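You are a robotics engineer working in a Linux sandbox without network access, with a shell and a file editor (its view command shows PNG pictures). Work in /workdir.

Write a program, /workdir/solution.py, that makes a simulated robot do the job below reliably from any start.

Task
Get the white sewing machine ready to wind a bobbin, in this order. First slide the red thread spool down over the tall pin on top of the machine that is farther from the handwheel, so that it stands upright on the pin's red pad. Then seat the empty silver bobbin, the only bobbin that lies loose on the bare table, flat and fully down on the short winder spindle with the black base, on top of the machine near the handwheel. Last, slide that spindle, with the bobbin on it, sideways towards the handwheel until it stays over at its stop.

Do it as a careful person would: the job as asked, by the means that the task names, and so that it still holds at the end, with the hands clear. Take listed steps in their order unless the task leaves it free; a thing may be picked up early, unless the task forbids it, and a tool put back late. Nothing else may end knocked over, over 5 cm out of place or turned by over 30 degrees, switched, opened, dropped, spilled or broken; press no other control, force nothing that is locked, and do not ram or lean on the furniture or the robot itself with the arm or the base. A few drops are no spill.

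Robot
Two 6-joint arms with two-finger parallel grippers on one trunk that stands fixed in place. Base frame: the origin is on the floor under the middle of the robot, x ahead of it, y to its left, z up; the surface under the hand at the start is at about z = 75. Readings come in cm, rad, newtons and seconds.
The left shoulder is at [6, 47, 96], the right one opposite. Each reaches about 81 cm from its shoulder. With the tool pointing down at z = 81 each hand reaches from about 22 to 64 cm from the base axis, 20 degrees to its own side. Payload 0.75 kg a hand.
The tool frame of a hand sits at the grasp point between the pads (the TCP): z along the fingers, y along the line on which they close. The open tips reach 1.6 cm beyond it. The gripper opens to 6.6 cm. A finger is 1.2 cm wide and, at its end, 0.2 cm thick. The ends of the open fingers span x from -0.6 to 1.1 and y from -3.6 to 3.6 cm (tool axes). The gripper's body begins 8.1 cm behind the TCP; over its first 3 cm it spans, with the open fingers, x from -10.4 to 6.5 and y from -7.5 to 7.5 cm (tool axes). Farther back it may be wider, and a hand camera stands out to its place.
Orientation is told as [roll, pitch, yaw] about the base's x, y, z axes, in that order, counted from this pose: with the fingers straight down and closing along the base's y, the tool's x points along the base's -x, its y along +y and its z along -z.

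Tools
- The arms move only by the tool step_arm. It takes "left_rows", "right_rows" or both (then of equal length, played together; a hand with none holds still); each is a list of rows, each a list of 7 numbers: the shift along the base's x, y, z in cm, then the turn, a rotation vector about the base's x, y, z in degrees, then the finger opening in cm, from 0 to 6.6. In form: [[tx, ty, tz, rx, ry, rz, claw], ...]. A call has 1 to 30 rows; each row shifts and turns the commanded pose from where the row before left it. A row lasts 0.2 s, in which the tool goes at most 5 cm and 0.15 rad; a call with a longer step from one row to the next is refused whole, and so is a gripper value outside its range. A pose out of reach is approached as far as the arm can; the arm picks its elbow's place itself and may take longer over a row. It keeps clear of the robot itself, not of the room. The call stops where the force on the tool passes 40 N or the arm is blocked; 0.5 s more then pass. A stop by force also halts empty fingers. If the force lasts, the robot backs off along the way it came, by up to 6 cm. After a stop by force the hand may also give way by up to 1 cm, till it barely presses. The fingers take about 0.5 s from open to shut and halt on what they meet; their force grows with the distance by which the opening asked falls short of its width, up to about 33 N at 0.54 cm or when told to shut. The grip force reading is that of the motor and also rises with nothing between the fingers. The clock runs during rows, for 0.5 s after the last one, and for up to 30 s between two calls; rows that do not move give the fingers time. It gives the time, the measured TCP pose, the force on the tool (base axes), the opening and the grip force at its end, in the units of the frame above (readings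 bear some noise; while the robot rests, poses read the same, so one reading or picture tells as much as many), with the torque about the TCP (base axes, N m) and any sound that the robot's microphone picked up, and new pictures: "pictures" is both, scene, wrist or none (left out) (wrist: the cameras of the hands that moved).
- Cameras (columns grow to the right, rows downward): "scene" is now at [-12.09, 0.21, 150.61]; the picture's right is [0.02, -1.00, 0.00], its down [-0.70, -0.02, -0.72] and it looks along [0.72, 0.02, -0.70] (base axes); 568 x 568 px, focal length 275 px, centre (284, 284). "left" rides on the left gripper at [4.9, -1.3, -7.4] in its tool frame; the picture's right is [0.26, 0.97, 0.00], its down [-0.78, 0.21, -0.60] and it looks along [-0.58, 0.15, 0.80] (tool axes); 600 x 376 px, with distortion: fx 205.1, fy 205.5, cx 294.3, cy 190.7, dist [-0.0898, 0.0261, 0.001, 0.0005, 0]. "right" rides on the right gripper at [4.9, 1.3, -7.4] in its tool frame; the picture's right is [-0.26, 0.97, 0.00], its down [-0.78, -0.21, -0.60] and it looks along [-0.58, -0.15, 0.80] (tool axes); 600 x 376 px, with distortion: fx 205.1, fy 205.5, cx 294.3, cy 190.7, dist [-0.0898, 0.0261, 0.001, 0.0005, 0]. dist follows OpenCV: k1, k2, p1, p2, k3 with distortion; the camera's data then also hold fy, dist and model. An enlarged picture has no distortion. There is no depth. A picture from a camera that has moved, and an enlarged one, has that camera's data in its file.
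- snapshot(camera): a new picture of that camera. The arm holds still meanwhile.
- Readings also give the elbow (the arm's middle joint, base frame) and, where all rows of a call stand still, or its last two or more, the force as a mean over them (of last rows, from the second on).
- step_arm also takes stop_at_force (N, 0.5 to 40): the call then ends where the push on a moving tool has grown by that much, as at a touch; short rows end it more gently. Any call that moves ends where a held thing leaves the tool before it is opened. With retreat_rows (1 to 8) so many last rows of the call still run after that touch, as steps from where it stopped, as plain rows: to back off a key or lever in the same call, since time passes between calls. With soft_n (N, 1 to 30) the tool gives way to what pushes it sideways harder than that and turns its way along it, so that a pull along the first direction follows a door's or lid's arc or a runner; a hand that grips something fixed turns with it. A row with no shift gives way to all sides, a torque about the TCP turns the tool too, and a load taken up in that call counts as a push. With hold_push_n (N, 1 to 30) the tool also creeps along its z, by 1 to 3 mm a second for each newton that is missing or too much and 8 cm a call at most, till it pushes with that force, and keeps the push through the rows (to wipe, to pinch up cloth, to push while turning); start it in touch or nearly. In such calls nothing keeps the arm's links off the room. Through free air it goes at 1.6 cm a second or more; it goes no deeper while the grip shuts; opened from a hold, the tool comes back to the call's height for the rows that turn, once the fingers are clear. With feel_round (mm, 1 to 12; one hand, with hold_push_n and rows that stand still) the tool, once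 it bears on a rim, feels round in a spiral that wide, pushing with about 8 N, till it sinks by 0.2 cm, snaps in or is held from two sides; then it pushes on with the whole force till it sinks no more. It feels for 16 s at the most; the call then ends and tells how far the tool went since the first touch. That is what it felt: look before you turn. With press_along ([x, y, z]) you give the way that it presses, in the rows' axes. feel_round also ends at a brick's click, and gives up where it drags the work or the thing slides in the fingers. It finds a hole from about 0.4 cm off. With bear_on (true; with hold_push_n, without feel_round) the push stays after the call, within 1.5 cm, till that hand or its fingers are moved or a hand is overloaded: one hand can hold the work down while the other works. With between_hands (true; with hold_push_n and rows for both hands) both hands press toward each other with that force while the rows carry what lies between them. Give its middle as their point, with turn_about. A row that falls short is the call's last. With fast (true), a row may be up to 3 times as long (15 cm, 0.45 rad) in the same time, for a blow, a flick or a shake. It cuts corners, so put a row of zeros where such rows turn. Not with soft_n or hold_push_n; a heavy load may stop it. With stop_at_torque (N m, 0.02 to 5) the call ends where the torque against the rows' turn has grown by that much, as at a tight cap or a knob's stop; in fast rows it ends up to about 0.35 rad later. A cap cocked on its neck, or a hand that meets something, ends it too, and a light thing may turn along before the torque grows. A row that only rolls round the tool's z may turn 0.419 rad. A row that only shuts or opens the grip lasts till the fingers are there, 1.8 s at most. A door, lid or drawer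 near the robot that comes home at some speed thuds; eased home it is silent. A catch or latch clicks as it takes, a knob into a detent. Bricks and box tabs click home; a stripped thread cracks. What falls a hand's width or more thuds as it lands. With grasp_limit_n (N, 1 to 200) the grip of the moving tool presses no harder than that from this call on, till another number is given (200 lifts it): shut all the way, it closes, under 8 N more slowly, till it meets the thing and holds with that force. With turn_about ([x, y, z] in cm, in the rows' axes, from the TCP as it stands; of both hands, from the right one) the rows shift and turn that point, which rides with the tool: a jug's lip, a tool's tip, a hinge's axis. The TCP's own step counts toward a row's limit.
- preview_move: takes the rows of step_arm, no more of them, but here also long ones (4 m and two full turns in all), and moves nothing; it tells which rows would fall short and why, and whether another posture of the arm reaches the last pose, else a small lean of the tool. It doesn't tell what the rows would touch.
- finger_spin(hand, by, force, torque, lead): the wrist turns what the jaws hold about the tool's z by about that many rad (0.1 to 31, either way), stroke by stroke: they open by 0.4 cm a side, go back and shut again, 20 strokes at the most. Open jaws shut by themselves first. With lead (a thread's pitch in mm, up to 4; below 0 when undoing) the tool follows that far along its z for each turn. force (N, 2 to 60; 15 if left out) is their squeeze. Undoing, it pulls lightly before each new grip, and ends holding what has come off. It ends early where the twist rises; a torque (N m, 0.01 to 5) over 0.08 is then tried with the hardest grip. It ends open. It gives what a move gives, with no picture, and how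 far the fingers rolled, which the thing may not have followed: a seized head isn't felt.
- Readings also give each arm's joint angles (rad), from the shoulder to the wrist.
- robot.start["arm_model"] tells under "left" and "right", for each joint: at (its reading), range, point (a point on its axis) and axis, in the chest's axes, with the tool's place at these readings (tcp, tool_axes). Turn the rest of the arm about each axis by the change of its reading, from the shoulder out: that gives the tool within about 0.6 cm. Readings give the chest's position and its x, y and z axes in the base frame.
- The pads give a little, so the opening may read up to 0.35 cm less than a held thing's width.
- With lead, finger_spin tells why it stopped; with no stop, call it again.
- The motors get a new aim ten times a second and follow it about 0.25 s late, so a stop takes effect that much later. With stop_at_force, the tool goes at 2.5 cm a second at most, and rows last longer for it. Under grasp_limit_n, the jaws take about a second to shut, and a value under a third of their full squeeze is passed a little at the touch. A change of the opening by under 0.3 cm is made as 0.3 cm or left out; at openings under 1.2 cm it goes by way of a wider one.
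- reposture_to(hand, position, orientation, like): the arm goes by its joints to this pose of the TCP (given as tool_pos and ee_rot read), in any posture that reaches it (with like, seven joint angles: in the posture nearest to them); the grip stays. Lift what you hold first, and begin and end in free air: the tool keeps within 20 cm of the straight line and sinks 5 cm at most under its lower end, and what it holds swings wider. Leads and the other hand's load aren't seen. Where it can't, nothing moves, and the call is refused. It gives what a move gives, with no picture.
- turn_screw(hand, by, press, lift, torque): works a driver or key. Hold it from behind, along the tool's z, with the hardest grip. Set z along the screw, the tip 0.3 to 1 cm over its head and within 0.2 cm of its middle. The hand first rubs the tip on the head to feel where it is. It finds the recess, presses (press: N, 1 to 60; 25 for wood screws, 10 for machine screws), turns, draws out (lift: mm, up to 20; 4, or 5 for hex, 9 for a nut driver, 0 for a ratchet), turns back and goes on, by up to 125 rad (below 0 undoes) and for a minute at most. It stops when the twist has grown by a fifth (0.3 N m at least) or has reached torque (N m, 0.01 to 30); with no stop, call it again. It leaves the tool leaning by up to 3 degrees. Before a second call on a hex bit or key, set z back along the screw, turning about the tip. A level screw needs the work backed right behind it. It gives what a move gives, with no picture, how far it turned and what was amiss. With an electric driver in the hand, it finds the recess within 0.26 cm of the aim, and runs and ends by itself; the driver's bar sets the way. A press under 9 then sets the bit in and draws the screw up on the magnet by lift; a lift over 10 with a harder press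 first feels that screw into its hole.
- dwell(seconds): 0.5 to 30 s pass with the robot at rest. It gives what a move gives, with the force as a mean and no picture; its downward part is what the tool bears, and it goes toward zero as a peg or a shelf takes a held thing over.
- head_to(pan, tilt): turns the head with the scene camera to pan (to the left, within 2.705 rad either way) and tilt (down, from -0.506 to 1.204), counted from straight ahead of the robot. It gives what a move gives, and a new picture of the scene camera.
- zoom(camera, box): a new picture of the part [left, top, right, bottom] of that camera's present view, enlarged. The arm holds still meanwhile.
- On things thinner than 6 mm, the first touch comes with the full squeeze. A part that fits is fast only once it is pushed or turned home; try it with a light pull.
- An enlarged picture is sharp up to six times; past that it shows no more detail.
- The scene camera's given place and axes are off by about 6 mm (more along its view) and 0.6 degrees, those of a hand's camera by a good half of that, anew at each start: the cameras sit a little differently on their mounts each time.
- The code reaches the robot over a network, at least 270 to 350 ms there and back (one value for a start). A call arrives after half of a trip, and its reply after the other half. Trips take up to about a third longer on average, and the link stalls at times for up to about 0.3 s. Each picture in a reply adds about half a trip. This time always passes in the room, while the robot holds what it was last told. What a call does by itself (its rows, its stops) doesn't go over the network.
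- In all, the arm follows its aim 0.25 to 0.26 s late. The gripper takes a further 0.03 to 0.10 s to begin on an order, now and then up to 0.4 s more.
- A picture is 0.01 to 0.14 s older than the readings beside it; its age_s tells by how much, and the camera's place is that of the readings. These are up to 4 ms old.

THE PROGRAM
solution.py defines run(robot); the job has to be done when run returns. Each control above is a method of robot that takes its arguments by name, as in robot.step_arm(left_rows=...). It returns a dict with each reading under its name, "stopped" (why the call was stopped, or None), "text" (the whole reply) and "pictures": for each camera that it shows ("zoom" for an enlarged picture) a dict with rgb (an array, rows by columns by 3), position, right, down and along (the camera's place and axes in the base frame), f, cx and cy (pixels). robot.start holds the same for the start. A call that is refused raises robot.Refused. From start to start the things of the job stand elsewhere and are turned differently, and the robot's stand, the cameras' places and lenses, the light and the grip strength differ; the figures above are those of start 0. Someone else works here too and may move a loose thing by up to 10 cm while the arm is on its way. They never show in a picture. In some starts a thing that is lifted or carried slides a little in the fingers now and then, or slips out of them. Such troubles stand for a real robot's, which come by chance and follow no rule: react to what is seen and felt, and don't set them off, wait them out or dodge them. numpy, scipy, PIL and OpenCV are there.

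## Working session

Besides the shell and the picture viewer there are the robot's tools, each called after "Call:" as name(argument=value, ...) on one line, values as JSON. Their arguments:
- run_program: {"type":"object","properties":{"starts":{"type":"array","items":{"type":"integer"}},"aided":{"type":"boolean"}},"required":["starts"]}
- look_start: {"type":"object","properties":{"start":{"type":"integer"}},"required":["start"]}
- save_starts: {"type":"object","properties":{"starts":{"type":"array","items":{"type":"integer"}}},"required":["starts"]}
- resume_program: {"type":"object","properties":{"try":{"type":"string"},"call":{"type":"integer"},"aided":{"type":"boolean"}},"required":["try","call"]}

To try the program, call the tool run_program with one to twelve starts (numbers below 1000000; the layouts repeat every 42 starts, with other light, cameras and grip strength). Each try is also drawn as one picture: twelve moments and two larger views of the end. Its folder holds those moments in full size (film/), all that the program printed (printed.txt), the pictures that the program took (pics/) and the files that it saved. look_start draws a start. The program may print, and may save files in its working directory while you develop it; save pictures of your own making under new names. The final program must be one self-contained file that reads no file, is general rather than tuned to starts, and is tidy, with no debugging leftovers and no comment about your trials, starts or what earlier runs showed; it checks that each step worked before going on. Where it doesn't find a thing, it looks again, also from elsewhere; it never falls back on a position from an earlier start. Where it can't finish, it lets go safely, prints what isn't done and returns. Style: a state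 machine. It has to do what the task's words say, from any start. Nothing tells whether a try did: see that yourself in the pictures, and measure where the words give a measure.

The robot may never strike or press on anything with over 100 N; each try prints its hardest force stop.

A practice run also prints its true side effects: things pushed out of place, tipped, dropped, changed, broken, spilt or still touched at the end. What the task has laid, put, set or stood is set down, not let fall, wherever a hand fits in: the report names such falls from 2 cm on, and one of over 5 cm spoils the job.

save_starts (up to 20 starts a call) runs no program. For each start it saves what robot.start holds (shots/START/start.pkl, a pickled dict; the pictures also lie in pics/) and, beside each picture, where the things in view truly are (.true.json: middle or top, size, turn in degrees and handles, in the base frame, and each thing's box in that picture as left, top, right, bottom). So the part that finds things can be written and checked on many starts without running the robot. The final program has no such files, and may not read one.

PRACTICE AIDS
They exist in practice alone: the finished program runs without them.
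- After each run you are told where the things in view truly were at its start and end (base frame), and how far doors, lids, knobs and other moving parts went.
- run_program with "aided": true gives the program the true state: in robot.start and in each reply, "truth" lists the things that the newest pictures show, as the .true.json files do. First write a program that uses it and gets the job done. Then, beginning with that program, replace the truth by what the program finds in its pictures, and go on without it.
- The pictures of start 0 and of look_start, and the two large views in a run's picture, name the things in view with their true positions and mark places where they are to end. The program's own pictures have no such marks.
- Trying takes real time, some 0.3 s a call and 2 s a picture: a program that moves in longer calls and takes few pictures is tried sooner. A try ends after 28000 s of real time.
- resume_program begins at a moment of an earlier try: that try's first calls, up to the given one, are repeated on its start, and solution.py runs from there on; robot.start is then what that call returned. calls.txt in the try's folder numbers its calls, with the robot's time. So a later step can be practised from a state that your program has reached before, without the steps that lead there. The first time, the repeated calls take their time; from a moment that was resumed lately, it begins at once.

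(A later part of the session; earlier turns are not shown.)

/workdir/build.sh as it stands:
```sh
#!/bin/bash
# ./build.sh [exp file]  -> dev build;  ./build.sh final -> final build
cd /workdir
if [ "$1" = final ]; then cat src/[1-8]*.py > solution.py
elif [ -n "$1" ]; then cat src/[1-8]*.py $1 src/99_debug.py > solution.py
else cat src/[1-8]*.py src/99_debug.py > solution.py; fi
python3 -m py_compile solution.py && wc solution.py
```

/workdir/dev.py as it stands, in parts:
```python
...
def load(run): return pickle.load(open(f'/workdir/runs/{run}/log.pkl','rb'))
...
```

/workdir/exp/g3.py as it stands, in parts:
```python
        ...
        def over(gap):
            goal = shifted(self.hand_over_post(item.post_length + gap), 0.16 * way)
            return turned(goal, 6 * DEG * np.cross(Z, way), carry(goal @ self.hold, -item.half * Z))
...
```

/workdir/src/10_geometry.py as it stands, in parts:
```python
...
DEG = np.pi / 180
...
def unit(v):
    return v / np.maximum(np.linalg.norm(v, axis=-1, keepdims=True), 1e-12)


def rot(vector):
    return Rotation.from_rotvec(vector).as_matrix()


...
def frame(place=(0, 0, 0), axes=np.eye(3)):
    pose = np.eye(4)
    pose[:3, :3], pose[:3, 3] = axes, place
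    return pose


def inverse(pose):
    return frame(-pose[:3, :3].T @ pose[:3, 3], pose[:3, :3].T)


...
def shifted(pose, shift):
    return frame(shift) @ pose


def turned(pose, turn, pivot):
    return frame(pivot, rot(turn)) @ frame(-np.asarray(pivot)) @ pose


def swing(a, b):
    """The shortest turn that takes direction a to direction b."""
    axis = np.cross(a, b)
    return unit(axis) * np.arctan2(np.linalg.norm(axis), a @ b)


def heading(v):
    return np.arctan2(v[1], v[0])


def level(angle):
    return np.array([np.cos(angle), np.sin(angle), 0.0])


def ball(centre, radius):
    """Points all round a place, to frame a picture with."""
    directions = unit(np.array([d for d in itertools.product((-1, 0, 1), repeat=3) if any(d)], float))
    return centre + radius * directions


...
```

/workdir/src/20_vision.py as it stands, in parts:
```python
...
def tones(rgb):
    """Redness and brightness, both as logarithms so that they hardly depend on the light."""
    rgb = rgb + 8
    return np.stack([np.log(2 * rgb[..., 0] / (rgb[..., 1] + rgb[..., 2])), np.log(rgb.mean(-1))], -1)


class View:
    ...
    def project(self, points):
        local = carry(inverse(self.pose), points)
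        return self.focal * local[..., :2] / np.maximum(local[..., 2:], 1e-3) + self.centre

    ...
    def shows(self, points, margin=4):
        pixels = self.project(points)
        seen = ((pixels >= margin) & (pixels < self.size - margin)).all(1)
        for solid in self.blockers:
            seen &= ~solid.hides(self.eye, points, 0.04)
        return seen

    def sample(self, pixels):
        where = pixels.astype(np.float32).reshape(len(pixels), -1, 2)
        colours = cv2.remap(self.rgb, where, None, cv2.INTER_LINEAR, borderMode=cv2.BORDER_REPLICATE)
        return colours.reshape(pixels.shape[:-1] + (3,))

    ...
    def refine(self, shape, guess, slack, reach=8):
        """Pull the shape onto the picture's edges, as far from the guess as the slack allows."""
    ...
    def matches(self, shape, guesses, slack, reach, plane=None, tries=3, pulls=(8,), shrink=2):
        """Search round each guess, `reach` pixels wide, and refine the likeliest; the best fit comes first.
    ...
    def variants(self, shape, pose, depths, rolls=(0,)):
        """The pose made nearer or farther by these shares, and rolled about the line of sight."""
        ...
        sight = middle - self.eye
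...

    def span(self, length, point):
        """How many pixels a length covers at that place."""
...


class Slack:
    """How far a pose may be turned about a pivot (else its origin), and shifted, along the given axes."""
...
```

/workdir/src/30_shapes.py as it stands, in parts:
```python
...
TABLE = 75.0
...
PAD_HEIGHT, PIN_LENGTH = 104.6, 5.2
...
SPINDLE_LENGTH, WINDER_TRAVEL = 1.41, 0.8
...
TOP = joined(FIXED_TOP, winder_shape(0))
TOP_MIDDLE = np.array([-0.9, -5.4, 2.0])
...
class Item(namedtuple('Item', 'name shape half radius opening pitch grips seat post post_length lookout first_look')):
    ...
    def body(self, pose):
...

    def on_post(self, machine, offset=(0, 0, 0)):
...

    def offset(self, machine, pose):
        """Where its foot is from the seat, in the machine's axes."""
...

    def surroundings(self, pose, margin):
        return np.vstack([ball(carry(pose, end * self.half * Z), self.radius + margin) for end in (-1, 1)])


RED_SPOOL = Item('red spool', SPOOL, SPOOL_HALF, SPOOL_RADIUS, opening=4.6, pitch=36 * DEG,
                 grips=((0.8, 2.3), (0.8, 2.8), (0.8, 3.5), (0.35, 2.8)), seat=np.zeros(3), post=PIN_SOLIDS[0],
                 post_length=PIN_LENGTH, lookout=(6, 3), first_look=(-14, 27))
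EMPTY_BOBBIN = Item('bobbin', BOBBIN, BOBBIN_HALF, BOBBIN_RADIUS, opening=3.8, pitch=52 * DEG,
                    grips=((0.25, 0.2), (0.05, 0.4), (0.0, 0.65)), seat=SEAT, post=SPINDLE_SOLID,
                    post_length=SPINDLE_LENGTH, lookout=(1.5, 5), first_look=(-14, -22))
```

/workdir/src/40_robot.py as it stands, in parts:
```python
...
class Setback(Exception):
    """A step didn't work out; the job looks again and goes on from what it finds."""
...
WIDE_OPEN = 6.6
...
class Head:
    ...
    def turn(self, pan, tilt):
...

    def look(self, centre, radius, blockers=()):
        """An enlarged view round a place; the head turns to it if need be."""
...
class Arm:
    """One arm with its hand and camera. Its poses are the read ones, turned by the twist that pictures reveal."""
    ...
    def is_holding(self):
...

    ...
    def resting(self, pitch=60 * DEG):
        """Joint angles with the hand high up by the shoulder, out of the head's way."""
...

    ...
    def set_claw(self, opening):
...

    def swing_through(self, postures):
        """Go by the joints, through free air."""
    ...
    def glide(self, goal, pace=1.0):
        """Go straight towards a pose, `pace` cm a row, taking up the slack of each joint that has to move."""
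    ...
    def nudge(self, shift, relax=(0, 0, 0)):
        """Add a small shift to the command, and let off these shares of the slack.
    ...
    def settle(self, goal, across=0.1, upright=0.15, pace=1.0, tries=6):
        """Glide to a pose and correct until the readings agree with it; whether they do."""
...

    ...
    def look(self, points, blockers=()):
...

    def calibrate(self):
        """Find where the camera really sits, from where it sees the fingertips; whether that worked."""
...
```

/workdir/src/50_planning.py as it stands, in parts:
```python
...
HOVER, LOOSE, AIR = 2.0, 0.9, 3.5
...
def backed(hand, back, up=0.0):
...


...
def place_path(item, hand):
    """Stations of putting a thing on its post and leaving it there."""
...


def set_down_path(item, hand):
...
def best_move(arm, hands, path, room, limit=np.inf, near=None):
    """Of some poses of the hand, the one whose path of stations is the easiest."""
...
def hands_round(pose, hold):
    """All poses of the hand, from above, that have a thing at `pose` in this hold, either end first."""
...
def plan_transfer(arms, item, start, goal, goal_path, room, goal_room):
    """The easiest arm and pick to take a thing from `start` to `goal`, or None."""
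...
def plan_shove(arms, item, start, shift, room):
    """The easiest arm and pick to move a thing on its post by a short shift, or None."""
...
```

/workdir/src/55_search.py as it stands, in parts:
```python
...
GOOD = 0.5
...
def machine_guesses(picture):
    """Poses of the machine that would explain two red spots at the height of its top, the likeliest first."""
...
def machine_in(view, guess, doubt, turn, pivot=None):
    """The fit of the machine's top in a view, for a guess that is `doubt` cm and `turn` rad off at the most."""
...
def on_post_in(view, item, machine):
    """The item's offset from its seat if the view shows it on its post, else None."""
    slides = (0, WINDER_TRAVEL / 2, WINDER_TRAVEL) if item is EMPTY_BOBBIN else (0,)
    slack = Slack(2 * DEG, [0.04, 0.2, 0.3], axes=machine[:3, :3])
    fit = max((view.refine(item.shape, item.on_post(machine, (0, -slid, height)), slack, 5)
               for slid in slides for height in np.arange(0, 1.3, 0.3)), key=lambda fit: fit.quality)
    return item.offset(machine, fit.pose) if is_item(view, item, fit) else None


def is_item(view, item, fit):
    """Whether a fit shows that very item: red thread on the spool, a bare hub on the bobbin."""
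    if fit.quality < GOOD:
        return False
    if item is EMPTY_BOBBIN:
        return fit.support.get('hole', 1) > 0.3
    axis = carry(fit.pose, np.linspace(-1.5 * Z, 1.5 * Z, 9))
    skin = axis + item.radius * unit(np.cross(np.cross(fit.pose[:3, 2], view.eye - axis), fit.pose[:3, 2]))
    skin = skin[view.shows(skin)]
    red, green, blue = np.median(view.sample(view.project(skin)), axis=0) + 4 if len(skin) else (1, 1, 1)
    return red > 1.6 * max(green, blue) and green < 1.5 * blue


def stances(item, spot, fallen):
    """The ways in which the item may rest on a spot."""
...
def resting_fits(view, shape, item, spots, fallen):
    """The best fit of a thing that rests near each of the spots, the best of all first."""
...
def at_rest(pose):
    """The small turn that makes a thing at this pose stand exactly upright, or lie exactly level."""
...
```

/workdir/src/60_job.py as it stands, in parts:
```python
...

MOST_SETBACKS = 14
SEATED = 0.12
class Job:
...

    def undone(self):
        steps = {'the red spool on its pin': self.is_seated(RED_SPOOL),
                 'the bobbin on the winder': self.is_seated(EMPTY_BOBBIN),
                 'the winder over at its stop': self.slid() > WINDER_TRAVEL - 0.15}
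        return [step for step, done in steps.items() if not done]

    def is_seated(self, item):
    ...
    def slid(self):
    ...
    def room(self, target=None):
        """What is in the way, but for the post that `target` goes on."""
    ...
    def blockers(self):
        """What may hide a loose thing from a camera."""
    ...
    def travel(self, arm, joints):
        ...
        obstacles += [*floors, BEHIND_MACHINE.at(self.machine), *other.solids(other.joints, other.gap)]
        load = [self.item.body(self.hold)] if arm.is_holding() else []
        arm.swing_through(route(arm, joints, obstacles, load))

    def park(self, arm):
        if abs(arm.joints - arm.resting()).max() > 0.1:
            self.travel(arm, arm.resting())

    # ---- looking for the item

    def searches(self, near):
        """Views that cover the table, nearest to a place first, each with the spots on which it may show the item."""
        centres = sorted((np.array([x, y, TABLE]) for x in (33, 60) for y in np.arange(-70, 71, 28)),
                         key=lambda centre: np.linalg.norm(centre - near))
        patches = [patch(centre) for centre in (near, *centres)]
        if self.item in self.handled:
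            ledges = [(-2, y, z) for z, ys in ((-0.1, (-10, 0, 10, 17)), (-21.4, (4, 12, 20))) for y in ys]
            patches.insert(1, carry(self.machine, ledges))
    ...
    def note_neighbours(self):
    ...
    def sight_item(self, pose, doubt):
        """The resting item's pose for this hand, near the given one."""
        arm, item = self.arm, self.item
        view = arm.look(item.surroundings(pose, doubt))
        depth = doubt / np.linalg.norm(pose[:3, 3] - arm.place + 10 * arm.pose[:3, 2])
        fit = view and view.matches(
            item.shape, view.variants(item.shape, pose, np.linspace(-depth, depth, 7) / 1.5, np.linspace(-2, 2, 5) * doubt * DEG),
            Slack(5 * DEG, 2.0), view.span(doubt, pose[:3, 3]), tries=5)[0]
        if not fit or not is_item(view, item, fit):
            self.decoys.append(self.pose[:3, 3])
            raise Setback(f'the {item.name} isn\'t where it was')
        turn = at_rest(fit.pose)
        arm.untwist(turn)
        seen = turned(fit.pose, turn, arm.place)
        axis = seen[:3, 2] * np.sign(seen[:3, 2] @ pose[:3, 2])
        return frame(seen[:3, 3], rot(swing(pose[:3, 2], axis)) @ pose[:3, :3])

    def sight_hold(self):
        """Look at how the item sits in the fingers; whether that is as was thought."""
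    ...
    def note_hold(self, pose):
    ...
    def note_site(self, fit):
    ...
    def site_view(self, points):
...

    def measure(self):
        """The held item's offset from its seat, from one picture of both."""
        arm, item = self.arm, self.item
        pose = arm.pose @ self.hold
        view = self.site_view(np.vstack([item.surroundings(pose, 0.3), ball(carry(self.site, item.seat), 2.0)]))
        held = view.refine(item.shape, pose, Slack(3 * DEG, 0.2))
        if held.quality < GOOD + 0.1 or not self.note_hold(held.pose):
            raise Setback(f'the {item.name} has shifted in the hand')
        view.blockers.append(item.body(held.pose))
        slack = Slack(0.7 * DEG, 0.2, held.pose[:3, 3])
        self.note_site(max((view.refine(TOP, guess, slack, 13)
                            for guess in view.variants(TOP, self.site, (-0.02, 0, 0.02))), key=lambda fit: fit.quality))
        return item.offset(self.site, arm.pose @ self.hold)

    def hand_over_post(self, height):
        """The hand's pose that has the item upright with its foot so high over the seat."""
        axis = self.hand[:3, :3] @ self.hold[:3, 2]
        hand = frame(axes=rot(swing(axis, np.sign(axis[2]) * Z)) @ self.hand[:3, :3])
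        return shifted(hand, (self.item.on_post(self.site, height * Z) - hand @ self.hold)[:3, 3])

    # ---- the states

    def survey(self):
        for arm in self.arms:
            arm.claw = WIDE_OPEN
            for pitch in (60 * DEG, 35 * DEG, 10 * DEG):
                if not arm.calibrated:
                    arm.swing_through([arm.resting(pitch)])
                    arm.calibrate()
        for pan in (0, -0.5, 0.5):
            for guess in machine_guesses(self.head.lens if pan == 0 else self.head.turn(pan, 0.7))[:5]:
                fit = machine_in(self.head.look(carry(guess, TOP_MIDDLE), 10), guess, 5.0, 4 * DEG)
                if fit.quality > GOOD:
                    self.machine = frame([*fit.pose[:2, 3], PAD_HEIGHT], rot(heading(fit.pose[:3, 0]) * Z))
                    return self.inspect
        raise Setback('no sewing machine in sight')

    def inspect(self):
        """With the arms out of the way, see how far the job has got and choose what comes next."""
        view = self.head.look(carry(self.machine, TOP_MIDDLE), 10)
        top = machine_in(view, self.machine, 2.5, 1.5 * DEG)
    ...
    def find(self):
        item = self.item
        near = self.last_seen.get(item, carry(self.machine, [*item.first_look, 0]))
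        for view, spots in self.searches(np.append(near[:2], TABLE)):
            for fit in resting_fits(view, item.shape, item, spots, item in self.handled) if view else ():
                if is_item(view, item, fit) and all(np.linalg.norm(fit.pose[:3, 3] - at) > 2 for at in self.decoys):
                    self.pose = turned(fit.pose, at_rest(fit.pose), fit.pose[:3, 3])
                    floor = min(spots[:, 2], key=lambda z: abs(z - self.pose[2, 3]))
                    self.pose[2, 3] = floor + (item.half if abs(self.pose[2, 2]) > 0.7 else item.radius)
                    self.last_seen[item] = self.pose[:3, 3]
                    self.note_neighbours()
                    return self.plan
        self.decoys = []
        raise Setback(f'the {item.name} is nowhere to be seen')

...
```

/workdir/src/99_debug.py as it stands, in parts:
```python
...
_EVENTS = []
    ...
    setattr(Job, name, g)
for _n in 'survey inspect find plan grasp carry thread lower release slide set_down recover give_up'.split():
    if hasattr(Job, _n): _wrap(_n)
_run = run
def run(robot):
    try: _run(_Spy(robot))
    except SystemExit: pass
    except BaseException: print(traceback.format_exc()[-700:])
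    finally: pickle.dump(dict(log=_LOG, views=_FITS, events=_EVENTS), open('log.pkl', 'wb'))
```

```bash
cd /workdir && python3 - <<'EOF'
p='src/60_job.py'; s=open(p).read()
a=s.index("MOST_SETBACKS = 14"); b=s.index("    def undone(self):")
s=s[:a]+'''MOST_SETBACKS, SETBACKS_PER_HOLD = 24, 5
SEATED = 0.12
TILT, LANDING = 6 * DEG, 0.15
TOUCHING, ENTERED, CAUGHT = 0.06, -0.12, -0.7


class Job:
    """A state machine: each state does one step, checks it, and returns the next state."""

    def __init__(self, robot):
        self.head, self.arms = Head(robot), [Arm(robot, side) for side in ('left', 'right')]
        self.troubles = (Setback, robot.Refused)
        self.machine = None          # its pose as the head sees it
        self.mounted = {}            # the items on their posts, with their offsets from the seats
        self.neighbours = []         # other things that stand near the item
        self.last_seen, self.decoys, self.handled = {}, [], set()
        self.item = self.pose = None             # what is being worked on, and where the head sees it
        self.arm = self.hold = self.hand = None  # who does it, the item's pose in its hand, the hand's goal
        self.site = None             # the machine's pose as that hand's camera sees it
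        self.relay = None            # where on the table the item is to change hands, if it is
        self.in_close = False        # whether the hand is in among things
        self.setbacks = self.setbacks_at_pick = 0

    def run(self):
        state = self.survey
        while state and self.setbacks < MOST_SETBACKS + 8:
            try:
                state = state()
            except self.troubles as trouble:
                print(f'{state.__name__}: {trouble}')
                self.setbacks += 1
                state = self.recover
        print('Not done: ' + '; '.join(self.undone()) if self.undone() else 'The machine is ready to wind a bobbin.')

'''+s[b:]

a=s.index("    def measure(self):")
s=s[:a]+'''    def measure(self):
        """Where the held item's foot is from the tip of its post, from one picture of both."""
        arm, item = self.arm, self.item
        pose = arm.pose @ self.hold
        view = self.site_view(np.vstack([item.surroundings(pose, 0.3), ball(carry(self.site, item.seat), 2.0)]))
        held = view.refine(item.shape, pose, Slack(3 * DEG, 0.2))
        if held.quality < GOOD + 0.1 or not self.note_hold(held.pose):
            raise Setback(f'the {item.name} has shifted in the hand')
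        view.blockers.append(item.body(held.pose))
        slack, guesses = Slack(1 * DEG, 0.3, held.pose[:3, 3]), view.variants(TOP, self.site, (-0.02, 0, 0.02))
        fits = [view.refine(TOP, guess, slack, 13) for guess in guesses]
        fits += view.matches(TOP, guesses, slack, view.span(0.6, pose[:3, 3]), pulls=(20,))
        self.note_site(max(fits, key=lambda fit: fit.quality))
        return self.foot()

    def foot(self):
        return self.site[:3, :3] @ self.item.offset(self.site, self.arm.pose @ self.hold) - self.item.post_length * Z

    def hand_over_post(self, foot, tilt=(0, 0, 0)):
        """The hand's pose that has the item's foot there, from the post's tip, and the item upright but for a tilt."""
        axis = self.hand[:3, :3] @ self.hold[:3, 2]
        hand = frame(axes=rot(tilt) @ rot(swing(axis, np.sign(axis[2]) * Z)) @ self.hand[:3, :3])
        tip = self.item.post_length * Z - self.item.offset(self.site, hand @ self.hold)
        return shifted(hand, self.site[:3, :3] @ tip + foot)

    def back_off(self):
        """Let go, and draw the hand back from what it is near."""
        arm, self.in_close = self.arm, False
        if arm.claw == 0:
            arm.nudge(np.zeros(3), relax=(1, 1, 1))
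            arm.set_claw(2 * self.item.radius + LOOSE)
        arm.glide(backed(arm.pose, 3, 1))
        arm.glide(backed(arm.pose, 3, 3))

    # ---- the states

    def survey(self):
        """Raise the hands, check their cameras, and find the machine."""
        for arm in self.arms:
            arm.claw = WIDE_OPEN
            for pitch in (60 * DEG, 35 * DEG, 10 * DEG):
                if not arm.calibrated:
                    arm.swing_through([arm.resting(pitch)])
                    arm.calibrate()
        for pan in (0, -0.5, 0.5):
            for guess in machine_guesses(self.head.lens if pan == 0 else self.head.turn(pan, 0.7))[:5]:
                fit = machine_in(self.head.look(carry(guess, TOP_MIDDLE), 10), guess, 5.0, 4 * DEG)
                if fit.quality > GOOD:
                    self.machine = frame([*fit.pose[:2, 3], PAD_HEIGHT], rot(heading(fit.pose[:3, 0]) * Z))
                    return self.inspect
        raise Setback('no sewing machine in sight')

    def inspect(self):
        """With the arms out of the way, see how far the job has got and choose what comes next."""
        for arm in self.arms:
            self.park(arm)
        view = self.head.look(carry(self.machine, TOP_MIDDLE), 10)
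        top = machine_in(view, self.machine, 2.5, 1.5 * DEG)
        offsets = {item: on_post_in(view, item, top.pose) for item in (RED_SPOOL, EMPTY_BOBBIN)}
        self.mounted = {item: offset for item, offset in offsets.items() if offset is not None}
        if not self.undone() or self.setbacks >= MOST_SETBACKS:
            return None
        self.item = EMPTY_BOBBIN if self.is_seated(RED_SPOOL) else RED_SPOOL
        if self.item not in self.mounted:
            return self.find
        self.pose = self.item.on_post(self.machine, self.mounted[self.item])
        return self.approach

    def find(self):
        item = self.item
        near = self.last_seen.get(item, carry(self.machine, [*item.first_look, 0]))
        for view, spots in self.searches(np.append(near[:2], TABLE)):
            for fit in resting_fits(view, item.shape, item, spots, item in self.handled) if view else ():
                if is_item(view, item, fit) and all(np.linalg.norm(fit.pose[:3, 3] - at) > 2 for at in self.decoys):
                    self.pose = turned(fit.pose, at_rest(fit.pose), fit.pose[:3, 3])
                    floor = min(spots[:, 2], key=lambda z: abs(z - self.pose[2, 3]))
                    self.pose[2, 3] = floor + (item.half if abs(self.pose[2, 2]) > 0.7 else item.radius)
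                    self.last_seen[item] = self.pose[:3, 3]
                    self.note_neighbours()
                    return self.approach
        self.decoys = []
        raise Setback(f'the {item.name} is nowhere to be seen')

    def approach(self):
        """Choose the arm and its grip for what is to be done with the item, and bring the hand near it."""
        item, self.relay = self.item, None
        if item in self.mounted:
            goal = item.on_post(self.machine, -WINDER_TRAVEL * self.is_seated(item) * Y)
            plan = plan_shove(self.arms, item, self.pose, (goal - self.pose)[:3, 3], self.room(item))
        else:
            plan = self.plan_mounting(self.pose) or self.plan_relay()
        if not plan:
            raise Setback(f'the {item.name} is out of reach')
        self.arm, self.hand = plan.arm, plan.pick.hand
        self.arm.claw = item.opening
        self.travel(self.arm, plan.pick.joints[0])
        return self.grasp

    def grasp(self):
        """Close in on the item under the hand's camera, and take it."""
        arm, item = self.arm, self.item
        self.hold = inverse(self.hand) @ self.pose
        pose = self.sight_item(self.sight_item(self.pose, 4.5), 0.8)
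        self.in_close = True
        for back, up, leeway in ((3, 1.2, 0.3), (0.3, 0.3, 0.15), (0, 0, 0.1)):
            arm.settle(backed(pose @ inverse(self.hold), back, up), leeway, leeway, 5 * leeway)
            pose = self.sight_item(pose, 0.5 + 2 * leeway)
        self.hold, self.decoys, self.setbacks_at_pick = inverse(arm.pose) @ pose, [], self.setbacks
        self.handled.add(item)
        arm.set_claw(0)
        self.sight_hold()
        if item in self.mounted:
            self.site = shifted(self.machine, (pose - self.pose)[:3, 3])
            return self.slide if self.is_seated(item) else self.lower
        arm.glide(shifted(arm.pose, 6 * Z))
        self.in_close = False
        return self.carry if self.relay is None else self.set_down

    def carry(self):
        """Bring the item above its post, and find the post with the hand's camera."""
        arm, item = self.arm, self.item
        self.sight_hold()
        move = best_move(arm, hands_round(item.on_post(self.machine), self.hold), lambda hand: place_path(item, hand),
                         self.room(item), near=arm.joints)
        if not move:
            return self.set_down
        self.hand, self.site = move.hand, self.machine
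        self.travel(arm, move.joints[0])
        if not self.sight_hold():
            raise Setback(f'the {item.name} has shifted in the hand')
        view = self.site_view(ball(carry(self.site, TOP_MIDDLE), 9))
        view.blockers.append(item.body(arm.pose @ self.hold))
        self.note_site(machine_in(view, self.site, 3.0, 5 * DEG, arm.place))
        return self.thread

    def thread(self):
        """Land the item, tilted, just beside the post's middle, and draw it across until the tip drops into its hole.

        It is drawn along the jaws, in which it can't tip, and away from the handwheel, so that the winder stays put.
        """
        arm, item = self.arm, self.item
        side = unit(self.hand[:3, 1] * [1, 1, 0])
        side *= -1 if side @ self.site[:3, 1] > 0 else 1
        self.in_close, touches = True, 0
        arm.settle(self.hand_over_post(2.5 * Z), 0.5, 0.8, 1.5)
        self.measure()
        arm.settle(self.hand_over_post(LANDING * side + 1.6 * Z, TILT * np.cross(Z, side)), 0.25, 0.5, 0.5)
        for _ in range(45):
            foot = self.measure()
            gap, flat = foot[2], foot * [1, 1, 0]
            if gap > TOUCHING:
                miss = LANDING * side - flat
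                drop = np.clip(0.4 * gap + 0.1, 0.2, 0.6) if np.linalg.norm(miss) < 0.12 + 0.4 * gap else 0
                arm.nudge(0.6 * miss - drop * Z, relax=(0, 0.5, 0))
            elif np.linalg.norm(flat) > 0.45 or touches > 13:
                break
            elif gap < ENTERED:
                arm.nudge(-0.2 * Z, relax=(0.7, 0, 0))
                return self.lower
            elif flat @ side < -0.12:
                break
            else:
                touches += 1
                arm.nudge(-0.5 * (flat - (flat @ side) * side) - (0.2 * Z if touches < 3 else 0.1 * side + 0.05 * Z))
        raise Setback(f'the {item.name} missed its post')

    def lower(self):
        """Right the item, and let it down the post until the seat bears it."""
        arm, item = self.arm, self.item
        stalls, last = 0, np.inf
        for _ in range(20):
            gap = (self.foot() if item in self.mounted else self.measure())[2]
            if gap > ENTERED / 3:
                raise Setback(f'the {item.name} came off its post')
            if gap < CAUGHT:
                self.mounted[item] = (gap + item.post_length) * Z
            stalls, last = stalls + 1 if last - gap < 0.08 else 0, gap
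            if stalls >= (2 if gap + item.post_length < 0.3 else 5):
                break
            arm.glide(self.hand_over_post((gap - np.clip(0.5 * (gap + item.post_length), 0.35, 0.9)) * Z), 0.25)
        if item not in self.mounted:
            raise Setback(f'the {item.name} sticks on the tip of its post')
        return self.release

    def slide(self):
        """Move the winder, by the bobbin on it, towards the handwheel until it snaps over."""
        arm, way = self.arm, -self.machine[:3, 1]
        start, arm.heard = arm.place, ''
        for _ in range(20):
            moved = arm.place - start
            if 'click' in arm.heard or self.slid() + moved @ way > WINDER_TRAVEL:
                break
            arm.nudge(0.15 * way - 0.4 * (moved - (moved @ way) * way))
        self.mounted[self.item] = -WINDER_TRAVEL * Y
        return self.release

    def set_down(self):
        """Put the held item on the table: at the relay's spot, or else back where it was."""
        arm, item = self.arm, self.item
        self.sight_hold()
        spot = np.append(self.pose[:2, 3], self.pose[2, 3] - item.rest_height(self.pose)) if self.relay is None else self.relay
        for pose in stances(item, spot, True):
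            move = best_move(arm, hands_round(pose, self.hold), lambda hand: set_down_path(item, hand), self.room(),
                             near=arm.joints)
            if move:
                break
        else:
            self.relay = next((spot for spot in self.bare_spots() if self.relay is None or (spot != self.relay).any()), None)
            raise Setback(f'the {item.name} can\\'t be set down there')
        self.travel(arm, move.joints[0])
        self.in_close, self.last_seen[item], stalls = True, spot, 0
        arm.settle(shifted(move.hand, 2 * Z), 0.4, 0.4)
        while stalls < 2 and arm.place[2] > move.hand[2, 3] - 2:
            height = arm.place[2]
            arm.glide(frame([*move.hand[:2, 3], height - 0.45], move.hand[:3, :3]), 0.2)
            stalls = stalls + 1 if height - arm.place[2] < 0.1 else 0
        return self.release

    def release(self):
        self.back_off()
        return self.inspect

    def recover(self):
        """Get clear after a setback, and go on from what the hand still holds."""
        arm, giving_up = self.arm, self.setbacks >= MOST_SETBACKS
        if self.machine is None:
            return None if giving_up else self.survey
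        if not arm or not arm.is_holding() or self.item in self.mounted:
            return self.release if self.in_close else self.inspect
        if self.in_close:
            self.in_close = False
            arm.glide(shifted(arm.pose, 3 * Z), 0.5)
        if giving_up or self.relay is not None or self.setbacks - self.setbacks_at_pick > SETBACKS_PER_HOLD:
            return self.set_down
        return self.carry


def run(robot):
    Job(robot).run()
'''
s=s.replace('''    # ---- looking for the item
''','''    def plan_mounting(self, pose):
        return plan_transfer(self.arms, self.item, pose, self.item.on_post(self.machine), place_path,
                             self.room(), self.room(self.item))

    def plan_relay(self):
        """Plan to put the item where an arm that reaches its post can take it up."""
        for spot in self.bare_spots():
            pose = frame(spot + self.item.half * Z)
            plan = self.plan_mounting(pose) and plan_transfer(self.arms, self.item, self.pose, pose, set_down_path,
                                                              self.room(), self.room())
            if plan:
                self.relay = spot
                return plan
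        return None

    def bare_spots(self):
        """Places on the table in front of the machine, the barest first."""
        spots = carry(self.machine, list(itertools.product((-26, -21, -16), np.arange(-15, 16, 5), [TABLE - PAD_HEIGHT])))
        view = self.head.look(spots.mean(0), 22, self.blockers())
        return sorted(spots[view.shows(spots)], key=lambda spot: clutter(view, spot))

    # ---- looking for the item
''')
s=s.replace("self.pose[2, 3] = floor + (item.half if abs(self.pose[2, 2]) > 0.7 else item.radius)","self.pose[2, 3] = floor + item.rest_height(self.pose)")
s=s.replace("if not fit or not is_item(view, item, fit):","if not fit or not is_item(view, item, fit, item in self.mounted):")
open(p,'w').write(s)

p='src/30_shapes.py'; s=open(p).read()
s=s.replace('''    def surroundings(''','''    def rest_height(self, pose):
        return self.half if abs(pose[2, 2]) > 0.7 else self.radius

    def surroundings(''')
open(p,'w').write(s)

p='src/55_search.py'; s=open(p).read()
s=s.replace("if is_item(view, item, fit) else None","if is_item(view, item, fit, True) else None")
s=s.replace('''def is_item(view, item, fit):
    """Whether a fit shows that very item: red thread on the spool, a bare hub on the bobbin."""''','''def is_item(view, item, fit, on_post=False):
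    """Whether a fit shows that very item: red thread on the spool, a hole in a loose bobbin."""''')
s=s.replace("return fit.support.get('hole', 1) > 0.3","return on_post or fit.support.get('hole', 1) > 0.3")
s+='''

def clutter(view, spot):
    """How much the table's colour varies round a spot."""
    points = spot + np.array(list(itertools.product(*[np.linspace(-4, 4, 17)] * 2, [0])))
    return tones(view.sample(view.project(points[:, None]))).std(0).sum()
'''
open(p,'w').write(s)

p='src/99_debug.py'; s=open(p).read()
s=s.replace("'survey inspect find plan grasp carry thread lower release slide set_down recover give_up'","'survey inspect find approach grasp carry thread lower release slide set_down recover'")
s=s.replace("_run = run\n",'''_FEET = []
_foot = Job.foot
def foot(s):
    f = _foot(s); a = s.arm
    u = level(heading(s.hand[:3, 2])); A = np.array([u, np.cross(Z, u), Z]); ax = (a.pose @ s.hold)[:3, 2]
    _FEET.append((len(_LOG), _EVENTS[-1][2], s.item.name, A @ f, (A @ ax)[:2] * np.sign(ax[2]) / DEG, A @ (a.reading - a.aim)[:3, 3], A @ a.force, a.slack() * 1e3, s.hold))
    return f
Job.foot = foot
_run = run
''').replace("events=_EVENTS)","events=_EVENTS, feet=_FEET)")
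s=s.replace("    finally: pickle","    finally: print(' '.join(f'{e[2][:4]}{e[0]}' for e in _EVENTS)[-420:]); pickle")
open(p,'w').write(s)
EOF
cat > t13.py <<'EOF'
import pickle,sys,numpy as np
np.set_printoptions(precision=2,suppress=True,linewidth=200)
o=pickle.load(open(f'runs/{sys.argv[1]}/log.pkl','rb'))['feet']
a,b=(int(sys.argv[2]),int(sys.argv[3])) if len(sys.argv)>2 else (0,1e9)
f=lambda v,p:' '.join(f'{x:{p}}' for x in v)
h=None
for c,st,it,ft,tilt,lag,F,sl,hold in o:
    if a<=c<=b: print(c,st[:3],it[:3],f(ft,'5.2f'),'|',f(tilt,'4.1f'),'| lag',f(lag,'4.1f'),'| F',f(F,'3.0f'),'| sl',f(sl,'3.0f'),'|',0 if h is None else np.degrees(np.arccos(min(1,abs(hold[:3,2]@h[:3,2])))).round(1))
    h=hold
EOF
./build.sh
```

```text
 1532  9146 74431 solution.py
```

Call:
run_program(starts=[2,7], aided=true)

```text
start 2: the program ran to its end; ended at 307 s after 160 calls; force stops 0; side effects: none; picture: runs/025_start2/film.png
truly, at the start (base frame, cm): thread spool middle [33.9, 42.1, 77.4], turned -85.0 degrees; left spool pin top [45.1, 8.2, 104.6], turned -90.0 degrees; empty bobbin middle [32.2, -15.2, 75.6], turned -66.0 degrees; winder bobbin seat top [43.3, -0.4, 104.9], turned -90.0 degrees; tension dial middle [40.3, 26.4, 99.0], turned to 60.0 degrees (shut 0.0, open 160.0); take-up lever middle [39.6, 23.9, 98.6], slid to -0.0 (shut -5.0, open 3.0); carrying handle middle [39.6, 12.5, 105.0], turned to -0.0 degrees (shut 0.0, open 90.0); thread spool middle [36.0, 46.0, 77.4], turned -90.0 degrees; tailors chalk middle [28.3, -45.0, 75.3], turned -90.0 degrees; hemmer foot middle [41.5, 23.9, 83.3], turned -98.0 degrees; extension table middle [42.0, 24.5, 79.9], turned -90.0 degrees; button middle [46.5, -41.5, 75.2], turned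 -60.0 degrees; button middle [44.0, -35.5, 75.2], turned -30.0 degrees
truly, at the end (base frame, cm): thread spool middle [45.0, 8.1, 107.0], turned -141.0 degrees; left spool pin top [45.1, 8.2, 104.6], turned -90.0 degrees; empty bobbin middle [43.3, -1.2, 105.5], turned -163.0 degrees; winder bobbin seat top [43.3, -1.2, 104.9], turned -90.0 degrees; bobbin winder middle [43.3, -1.2, 104.6], slid to 0.8 (shut 0.0, open 0.8); tension dial middle [40.3, 26.4, 99.0], turned to 60.0 degrees (shut 0.0, open 160.0); take-up lever middle [39.6, 23.9, 98.6], slid to -0.01 (shut -5.0, open 3.0); carrying handle middle [39.6, 12.5, 105.0], turned to -0.0 degrees (shut 0.0, open 90.0); thread spool middle [36.0, 46.0, 77.4], turned -90.0 degrees; tailors chalk middle [28.3, -45.0, 75.3], turned -90.0 degrees
truly, parts that move: tension dial turns from 0 (shut) to 160 (open) degrees: 60 at the start, 60 to 60 on the way, 60 at the end; take-up lever slides from -50 (shut) to 30 (open) mm: -0 at the start, -0.1 to -0 on the way, -0.1 at the end; carrying handle turns from 0 (shut) to 90 (open) degrees: -0 at the start, -0 to -0 on the way, -0 at the end; bobbin winder slides from 0 (shut) to 8 (open) mm: 0 at the start, 0 to 8 on the way, 8 at the end; needle bar slides from -17 (shut) to 17 (open) mm: 6.3 at the start, 6.3 to 6.3 on the way, 6.3 at the end; length dial turns from 0 (shut) to 220 (open) degrees: 110 at the start, 110 to 110 on the way, 110 at the end; handwheel turns from 0 (shut) to 360 (open) degrees: -0 at the start, -0.6 to -0 on the way, -0.6 at the end; pattern dial turns from 0 (shut) to 280 (open) degrees: 0 at the start, 0 to 0 on the way, 0 at the end
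grasp: the bobbin isn't where it was
   ! 154 step_arm {'heard': 'click'}
The machine is ready to wind a bobbin.
surv0 insp5 find6 appr8 gras10 carr22 thre27 lowe46 rele55 insp59 find61 appr63 gras65 reco69 rele69 insp71 find74 appr76 gras78 carr93 thre98 lowe123 rele128 insp132 appr134 gras135 slid150 rele154 insp158

start 7: the program ran to its end; ended at 396 s after 224 calls; force stops 0; side effects: none; picture: runs/025_start7/film.png
truly, at the start (base frame, cm): thread spool middle [30.9, 33.2, 77.4], turned -13.0 degrees; left spool pin top [55.1, 8.2, 104.6], turned -90.0 degrees; empty bobbin middle [36.6, -10.1, 75.6], turned -159.0 degrees; winder bobbin seat top [53.3, -0.4, 104.9], turned -90.0 degrees; tension dial middle [50.3, 26.4, 99.0], turned to 60.0 degrees (shut 0.0, open 160.0); carrying handle middle [49.6, 12.5, 105.0], turned to -0.0 degrees (shut 0.0, open 90.0); tailors chalk middle [38.3, -45.0, 75.3], turned -90.0 degrees; thread spool middle [46.0, 46.0, 77.4], turned -90.0 degrees
truly, at the end (base frame, cm): thread spool middle [55.0, 8.1, 107.0], turned 17.0 degrees; left spool pin top [55.1, 8.2, 104.6], turned -90.0 degrees; empty bobbin middle [53.3, -1.2, 105.5], turned -148.0 degrees; winder bobbin seat top [53.3, -1.2, 104.9], turned -90.0 degrees; bobbin winder middle [53.3, -1.2, 104.6], slid to 0.8 (shut 0.0, open 0.8); tension dial middle [50.3, 26.4, 99.0], turned to 60.0 degrees (shut 0.0, open 160.0)
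truly, parts that move: tension dial turns from 0 (shut) to 160 (open) degrees: 60 at the start, 60 to 60 on the way, 60 at the end; carrying handle turns from 0 (shut) to 90 (open) degrees: -0 at the start, -0 to -0 on the way, -0 at the end; bobbin winder slides from 0 (shut) to 8 (open) mm: 0 at the start, 0 to 8 on the way, 8 at the end; pattern dial turns from 0 (shut) to 280 (open) degrees: 0 at the start, 0 to 0 on the way, 0 at the end; reverse lever slides from 0 (shut) to 11 (open) mm: -0 at the start, -0 to -0 on the way, -0 at the end; length dial turns from 0 (shut) to 220 (open) degrees: 110 at the start, 110 to 110 on the way, 110 at the end; power switch turns from -12 (shut) to 12 (open) degrees: -12 at the start, -12 to -12 on the way, -12 at the end; handwheel turns from 0 (shut) to 360 (open) degrees: -0 at the start, -0.7 to -0 on the way, -0.7 at the end
grasp: the red spool isn't where it was
   ! 18 step_arm {'left hand out of reach, approached as far as the arm can': "row 22 (row 22: the arm can't take that pose from this posture; short by 1.5 cm and 0.07 rad)"}
approach: the left arm was held up: left hand out of reach, approached as far as the arm can
thread: the red spool missed its post
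   ! 124 step_arm {'left hand out of reach, approached as far as the arm can': "row 20 (row 20: the arm can't take that pose from this posture; short by 2.4 cm and 0.035 rad)"}
approach: the left arm was held up: left hand out of reach, approached as far as the arm can
   ! 218 step_arm {'heard': 'click'}
The machine is ready to wind a bobbin.
surv0 insp5 find6 appr8 gras9 reco10 insp10 find12 appr17 reco18 insp18 find20 appr25 gras27 carr46 thre51 reco78 carr79 thre83 lowe105 rele115 insp119 find121 appr123 reco124 insp124 find126 appr128 gras130 carr143 thre148 lowe187 rele193 insp197 appr199 gras200 slid212 rele218 insp222
```

```bash
cd /workdir && cp solution.py exp/good_025.py && python3 t13.py 025_start2; python3 t13.py 025_start7
```

```text
29 thr red  0.16 -0.03  1.57 |  0.5 -0.2 | lag -0.1 -0.2 -0.7 | F -18   5 -11 | sl  -1  10 -10 | 0
31 thr red  0.19 -0.06  1.39 | -0.3 -5.9 | lag -0.0  0.1 -0.6 | F -13   6  -7 | sl   2  11  -6 | 0.3
33 thr red  0.14 -0.16  1.14 | -0.1 -6.1 | lag  0.2  0.0 -0.5 | F   7  -2   8 | sl   1   7   8 | 0.2
35 thr red -0.03 -0.30  0.56 |  0.3 -6.0 | lag  0.2 -0.1 -0.7 | F   8  -4   8 | sl  -2   3   8 | 0.3
37 thr red  0.03 -0.18  0.34 |  0.6 -5.7 | lag  0.2 -0.1 -0.7 | F   8  -3   6 | sl   0   1   6 | 0.3
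39 thr red  0.01 -0.14  0.14 |  0.8 -5.9 | lag  0.2 -0.1 -0.7 | F   8  -3   8 | sl   1   3   8 | 0.2
41 thr red -0.09 -0.20 -0.01 |  1.0 -6.1 | lag  0.2 -0.2 -0.8 | F  10  -4   8 | sl  -0   1   8 | 0.1
43 thr red -0.10 -0.19 -0.02 |  1.0 -6.2 | lag  0.2 -0.1 -0.6 | F   5  -3   6 | sl  -1   6   6 | 0.1
45 thr red -0.03 -0.07 -0.23 |  0.9 -6.5 | lag  0.2 -0.1 -0.6 | F   9  -4   9 | sl  -0   3   9 | 0.3
47 low red -0.02 -0.08 -0.35 |  1.0 -6.4 | lag  0.2 -0.0 -0.5 | F   8  -3   8 | sl   0   5   8 | 0.1
49 low red  0.04 -0.06 -1.72 |  0.8  0.3 | lag  0.6 -0.3 -2.1 | F  20  -8   7 | sl  -2 -22   7 | 0.2
50 low red -0.09  0.03 -2.50 |  0.1 -0.2 | lag  0.6 -0.1 -1.9 | F  21  -6   6 | sl   2 -24   8 | 0.0
51 low red -0.09  0.08 -3.56 | -0.2  0.1 | lag  0.2 -0.1 -1.1 | F  15  -6   6 | sl  -1 -11   8 | 0.0
52 low red  0.02  0.07 -4.85 |  0.6 -0.3 | lag -0.0  0.2 -0.0 | F   1   1   5 | sl   1  12   6 | 0.0
53 low red  0.05  0.07 -5.17 |  0.3 -0.0 | lag  0.3  0.0 -1.1 | F  12  -5   7 | sl  -2  -3   9 | 0.0
54 low red  0.08  0.09 -5.18 | -0.8 -0.1 | lag  0.4  0.3 -1.2 | F  19  -4   7 | sl   3 -12  11 | 0.0
55 low red  0.06  0.08 -5.19 | -0.6 -0.1 | lag -0.1  0.4  0.2 | F  -8   5   1 | sl   3  17  -0 | 0.0
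100 thr bob -0.02 -0.11  2.05 |  0.4 -0.1 | lag -0.1  0.1 -0.5 | F -16  15  -9 | sl  -2  13  -6 | 9.1
102 thr bob  0.08 -0.15  1.17 |  0.4 -5.9 | lag -0.1  0.1 -0.5 | F -13  13  -6 | sl  -2  13  -4 | 0.2
104 thr bob  0.02 -0.15  0.72 |  0.8 -6.3 | lag  0.0  0.0 -0.8 | F   5  -4   7 | sl  -0   8   6 | 0.1
106 thr bob  0.00 -0.14  0.43 |  0.9 -6.4 | lag  0.1 -0.0 -0.9 | F   8  -6   7 | sl  -1   2   5 | 0.0
108 thr bob -0.04 -0.16  0.08 |  1.1 -6.5 | lag  0.1 -0.0 -1.1 | F   9  -7   7 | sl  -1   1   6 | 0.0
110 thr bob  0.03 -0.17 -0.02 |  0.8 -6.7 | lag  0.1 -0.1 -1.0 | F  13 -12  10 | sl   0   2   9 | 0.0
112 thr bob -0.06 -0.19 -0.02 |  1.2 -6.6 | lag  0.0 -0.1 -0.8 | F  -4   3  -1 | sl   1   6  -1 | 0.1
114 thr bob -0.07 -0.19 -0.01 |  1.2 -6.6 | lag  0.0 -0.1 -0.6 | F   3  -3   5 | sl   1   8   5 | 0.0
116 thr bob  0.02 -0.23 -0.04 |  1.0 -6.5 | lag  0.1 -0.2 -0.6 | F  10 -10  10 | sl   2   8   9 | 0.1
118 thr bob -0.00 -0.18 -0.03 |  0.7 -6.6 | lag  0.1 -0.3 -0.5 | F   6  -6   6 | sl   1   5   6 | 0.0
120 thr bob  0.01 -0.00 -0.12 |  1.0 -6.7 | lag  0.1 -0.2 -0.5 | F   6  -4   4 | sl  -1   1   4 | 0.0
122 thr bob -0.02  0.00 -0.17 |  1.0 -6.7 | lag  0.0 -0.3 -0.6 | F  -3   3  -4 | sl  -2  -5  -4 | 0.1
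124 low bob -0.03  0.01 -0.19 |  0.8 -6.7 | lag -0.0 -0.3 -0.4 | F   4  -4   3 | sl   0  -1   2 | 0.1
126 low bob  0.02  0.01 -1.42 |  0.4 -0.3 | lag  0.1 -0.7 -1.9 | F  19 -17   6 | sl   3 -26   5 | 0.1
127 low bob  0.00  0.00 -1.44 | -0.2  0.1 | lag  0.1 -0.7 -1.6 | F  21 -18   7 | sl   2 -23   7 | 0.0
128 low bob  0.02 -0.02 -1.45 | -0.4  0.3 | lag  0.0 -0.6 -0.4 | F  16 -14  11 | sl   2  -2  11 | 0.0
53 thr red  0.08 -0.01  1.73 |  0.1  0.0 | lag -0.1  0.2 -1.1 | F -18  -0  -7 | sl   1  14  -3 | 0
56 thr red -0.04 -0.11  1.22 |  0.3 -5.7 | lag  0.9  0.1 -3.1 | F  26   0   9 | sl   1 -25   4 | 0.1
58 thr red -0.22 -0.22  0.80 |  0.7 -5.6 | lag  0.6  0.1 -2.2 | F  21  -0  10 | sl  -1 -12   6 | 0.1
60 thr red -0.10 -0.16  0.36 |  0.5 -5.9 | lag  0.4  0.1 -1.9 | F  15   0   8 | sl   1  -4   6 | 0.0
62 thr red -0.05 -0.17  0.35 |  0.2 -6.0 | lag  0.4  0.1 -1.5 | F  13  -0   9 | sl  -1   2   7 | 0.0
64 thr red  0.02 -0.15  0.01 |  0.6 -5.9 | lag  0.4  0.1 -1.7 | F  15   0   9 | sl   0  -1   7 | 0.0
66 thr red -0.02 -0.14 -0.04 |  0.8 -5.9 | lag  0.4  0.1 -1.5 | F  -5   0  -3 | sl   0   1  -2 | 0.0
68 thr red -0.13 -0.15 -0.06 |  1.1 -5.9 | lag  0.3  0.1 -1.4 | F -16   0  -9 | sl   0   4  -7 | 0.1
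70 thr red -0.08 -0.15 -0.01 |  1.0 -5.6 | lag  0.2  0.0 -1.3 | F  -7  -1  -3 | sl  -2   6  -1 | 0.1
72 thr red -0.06 -0.13 -0.01 |  1.0 -5.6 | lag  0.2 -0.1 -1.2 | F   1  -0   3 | sl  -0   7   3 | 0.1
74 thr red -0.01  0.04  0.01 |  0.8 -5.7 | lag  0.2  0.0 -1.1 | F  -4  -1   1 | sl  -2  10   1 | 0.1
76 thr red  0.03  0.06 -0.02 |  0.7 -5.7 | lag  0.2 -0.1 -1.1 | F   7  -0   7 | sl  -1   7   6 | 0.0
78 thr red  0.09  0.15 -0.08 |  0.6 -5.6 | lag  0.3 -0.1 -1.1 | F  10  -0   9 | sl  -1   8   7 | 0.1
85 thr red  0.39 -0.01  2.02 |  0.3 -0.4 | lag  0.0  0.1 -1.1 | F -25  -1 -13 | sl   2  13  -7 | 0.0
88 thr red -0.01 -0.19  1.66 | -0.9 -6.0 | lag  0.9  0.2 -3.1 | F  26   0  10 | sl   1 -25   4 | 0.1
90 thr red -0.07 -0.23  1.39 | -0.9 -5.9 | lag  0.7  0.2 -2.0 | F  17   0   7 | sl   0 -14   4 | 0.2
92 thr red -0.09 -0.23  0.56 | -0.5 -5.8 | lag  0.5  0.1 -1.8 | F  11   1   4 | sl   1  -8   2 | 0.1
94 thr red -0.22 -0.27  0.29 | -0.0 -5.9 | lag  0.2  0.0 -1.5 | F  -7   0  -4 | sl   0   1  -3 | 0.1
96 thr red  0.02 -0.30  0.31 | -0.7 -5.9 | lag  0.3 -0.1 -1.5 | F  15  -1   9 | sl  -2  -2   7 | 0.1
98 thr red  0.06 -0.19  0.15 | -0.7 -6.1 | lag  0.3 -0.1 -1.4 | F  10  -1   6 | sl  -1  -2   4 | 0.1
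100 thr red -0.06 -0.19  0.08 | -0.5 -5.8 | lag  0.3 -0.1 -1.2 | F -10  -1  -6 | sl  -2   3  -4 | 0.1
102 thr red -0.03 -0.05  0.03 | -0.3 -5.7 | lag  0.3  0.1 -1.1 | F   4  -1   4 | sl  -2   4   4 | 0.0
104 thr red -0.04 -0.05 -0.18 | -0.2 -5.8 | lag  0.3  0.1 -1.1 | F   6   0   5 | sl   0   4   5 | 0.1
106 low red -0.00 -0.01 -0.24 | -0.1 -5.7 | lag  0.3  0.1 -1.0 | F  11   0   9 | sl   0   5   7 | 0.2
108 low red -0.08 -0.05 -1.36 |  0.4 -0.5 | lag  0.3 -0.0 -1.6 | F  13  -0   7 | sl  -1  -4   5 | 0.2
109 low red  0.07  0.12 -2.47 |  0.2  0.3 | lag  0.7  0.1 -2.7 | F  25   1   8 | sl  -1 -20   6 | 0.0
110 low red  0.04 -0.01 -3.72 |  0.1 -0.3 | lag  0.7  0.3 -3.1 | F  26   2   7 | sl   2 -25   6 | 0.0
111 low red -0.08  0.07 -4.16 | -0.2  0.2 | lag  0.6  0.1 -2.7 | F  30   1   7 | sl  -2 -29   7 | 0.0
112 low red -0.08  0.10 -4.49 | -0.3 -0.2 | lag  0.2  0.4 -1.0 | F   1   1   1 | sl   2   1   1 | 0.0
113 low red -0.06  0.04 -5.17 |  0.3 -0.1 | lag -0.1  0.5 -0.5 | F  -8   1  -0 | sl   2  11  -0 | 0.0
114 low red  0.10  0.06 -5.22 | -0.3 -0.0 | lag  0.1  0.3 -0.1 | F  13   1  15 | sl   2  24  16 | 0.0
115 low red  0.10  0.06 -5.21 | -0.5 -0.0 | lag  0.2  0.4  0.0 | F  19   2  15 | sl   3  15  16 | 0.0
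150 thr bob  0.19  0.14  2.46 | -0.5  0.9 | lag  0.1  0.0  0.1 | F -13   1  -2 | sl  -1  16  -1 | 3.6
152 thr bob  0.00  0.10  1.50 | -0.3 -5.8 | lag  0.1  0.3  0.3 | F   7   0   6 | sl   2   8   6 | 0.0
154 thr bob -0.09  0.00  0.99 |  0.2 -5.7 | lag  0.1  0.3  0.1 | F   8  -1   8 | sl  -0  11   8 | 0.0
156 thr bob -0.05 -0.17  0.37 |  0.2 -5.4 | lag  0.2  0.3 -0.4 | F  12  -2   7 | sl  -1   4   7 | 0.0
158 thr bob -0.06 -0.20  0.16 |  0.3 -5.4 | lag  0.2  0.2 -0.5 | F  13  -2   7 | sl  -0   3   7 | 0.1
160 thr bob -0.05 -0.23  0.13 |  0.3 -5.3 | lag  0.2  0.2 -0.4 | F  10  -1   6 | sl  -0   5   6 | 0.0
162 thr bob -0.04 -0.24 -0.01 |  0.2 -5.5 | lag  0.2  0.1 -0.5 | F   4  -1   4 | sl  -0   7   4 | 0.0
164 thr bob -0.00 -0.25 -0.00 |  0.2 -5.5 | lag  0.2  0.1 -0.3 | F   8  -2   6 | sl  -2   7   6 | 0.0
166 thr bob  0.01 -0.24 -0.01 |  0.1 -5.4 | lag  0.2  0.1 -0.1 | F  -6   1   1 | sl   1  13   1 | 0.0
168 thr bob  0.06 -0.22  0.00 | -0.1 -5.2 | lag  0.3  0.0 -0.0 | F   5  -2   5 | sl  -3   9   5 | 0.0
170 thr bob  0.11 -0.25 -0.01 | -0.6 -5.2 | lag  0.3 -0.1  0.0 | F  21  -4  12 | sl  -3   6  13 | 0.1
172 thr bob  0.10 -0.23 -0.01 | -0.5 -5.3 | lag  0.4 -0.2  0.1 | F  17  -5  10 | sl  -5   5  10 | 0.0
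174 thr bob -0.03 -0.10 -0.02 | -0.2 -5.4 | lag  0.3 -0.1  0.1 | F   7  -2   4 | sl  -2   0   4 | 0.0
176 thr bob -0.06 -0.08 -0.01 | -0.2 -5.2 | lag  0.2 -0.2  0.2 | F  -4  -1  -1 | sl  -3   3  -1 | 0.0
178 thr bob -0.06 -0.08 -0.00 | -0.2 -5.2 | lag  0.2 -0.3  0.2 | F  -0  -1   1 | sl  -2   4   1 | 0.0
180 thr bob -0.07 -0.06 -0.00 | -0.2 -5.3 | lag  0.2 -0.4  0.3 | F   8  -2   6 | sl  -3   7   7 | 0.0
182 thr bob -0.05 -0.05 -0.01 | -0.3 -5.3 | lag  0.2 -0.5  0.3 | F  13  -4   8 | sl  -6   6   8 | 0.0
184 thr bob -0.04 -0.02 -0.01 | -0.4 -5.3 | lag  0.2 -0.5  0.4 | F   5  -4   5 | sl  -7   8   5 | 0.0
186 thr bob -0.01  0.02 -0.15 | -0.4 -5.2 | lag  0.1 -0.6  0.3 | F  12  -4   8 | sl  -6   6   8 | 0.0
188 low bob -0.01  0.03 -0.33 | -0.4 -5.1 | lag  0.2 -0.3  0.3 | F  10  -3   7 | sl  -4   6   7 | 0.1
190 low bob -0.01  0.01 -1.03 |  0.2 -0.4 | lag  0.1 -0.2  0.5 | F  13  -3   7 | sl  -4   5   8 | 0.1
191 low bob  0.02  0.04 -1.37 | -0.1  0.4 | lag  0.2 -0.2 -0.2 | F  15  -4   7 | sl  -4   0   8 | 0.0
192 low bob  0.04  0.04 -1.39 | -0.4 -0.0 | lag  0.2  0.1  0.5 | F  14  -2   9 | sl  -0   8  10 | 0.0
193 low bob  0.05  0.05 -1.40 | -0.7 -0.3 | lag  0.2  0.3  1.5 | F  19  -2  15 | sl   0  21  17 | 0.0
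```

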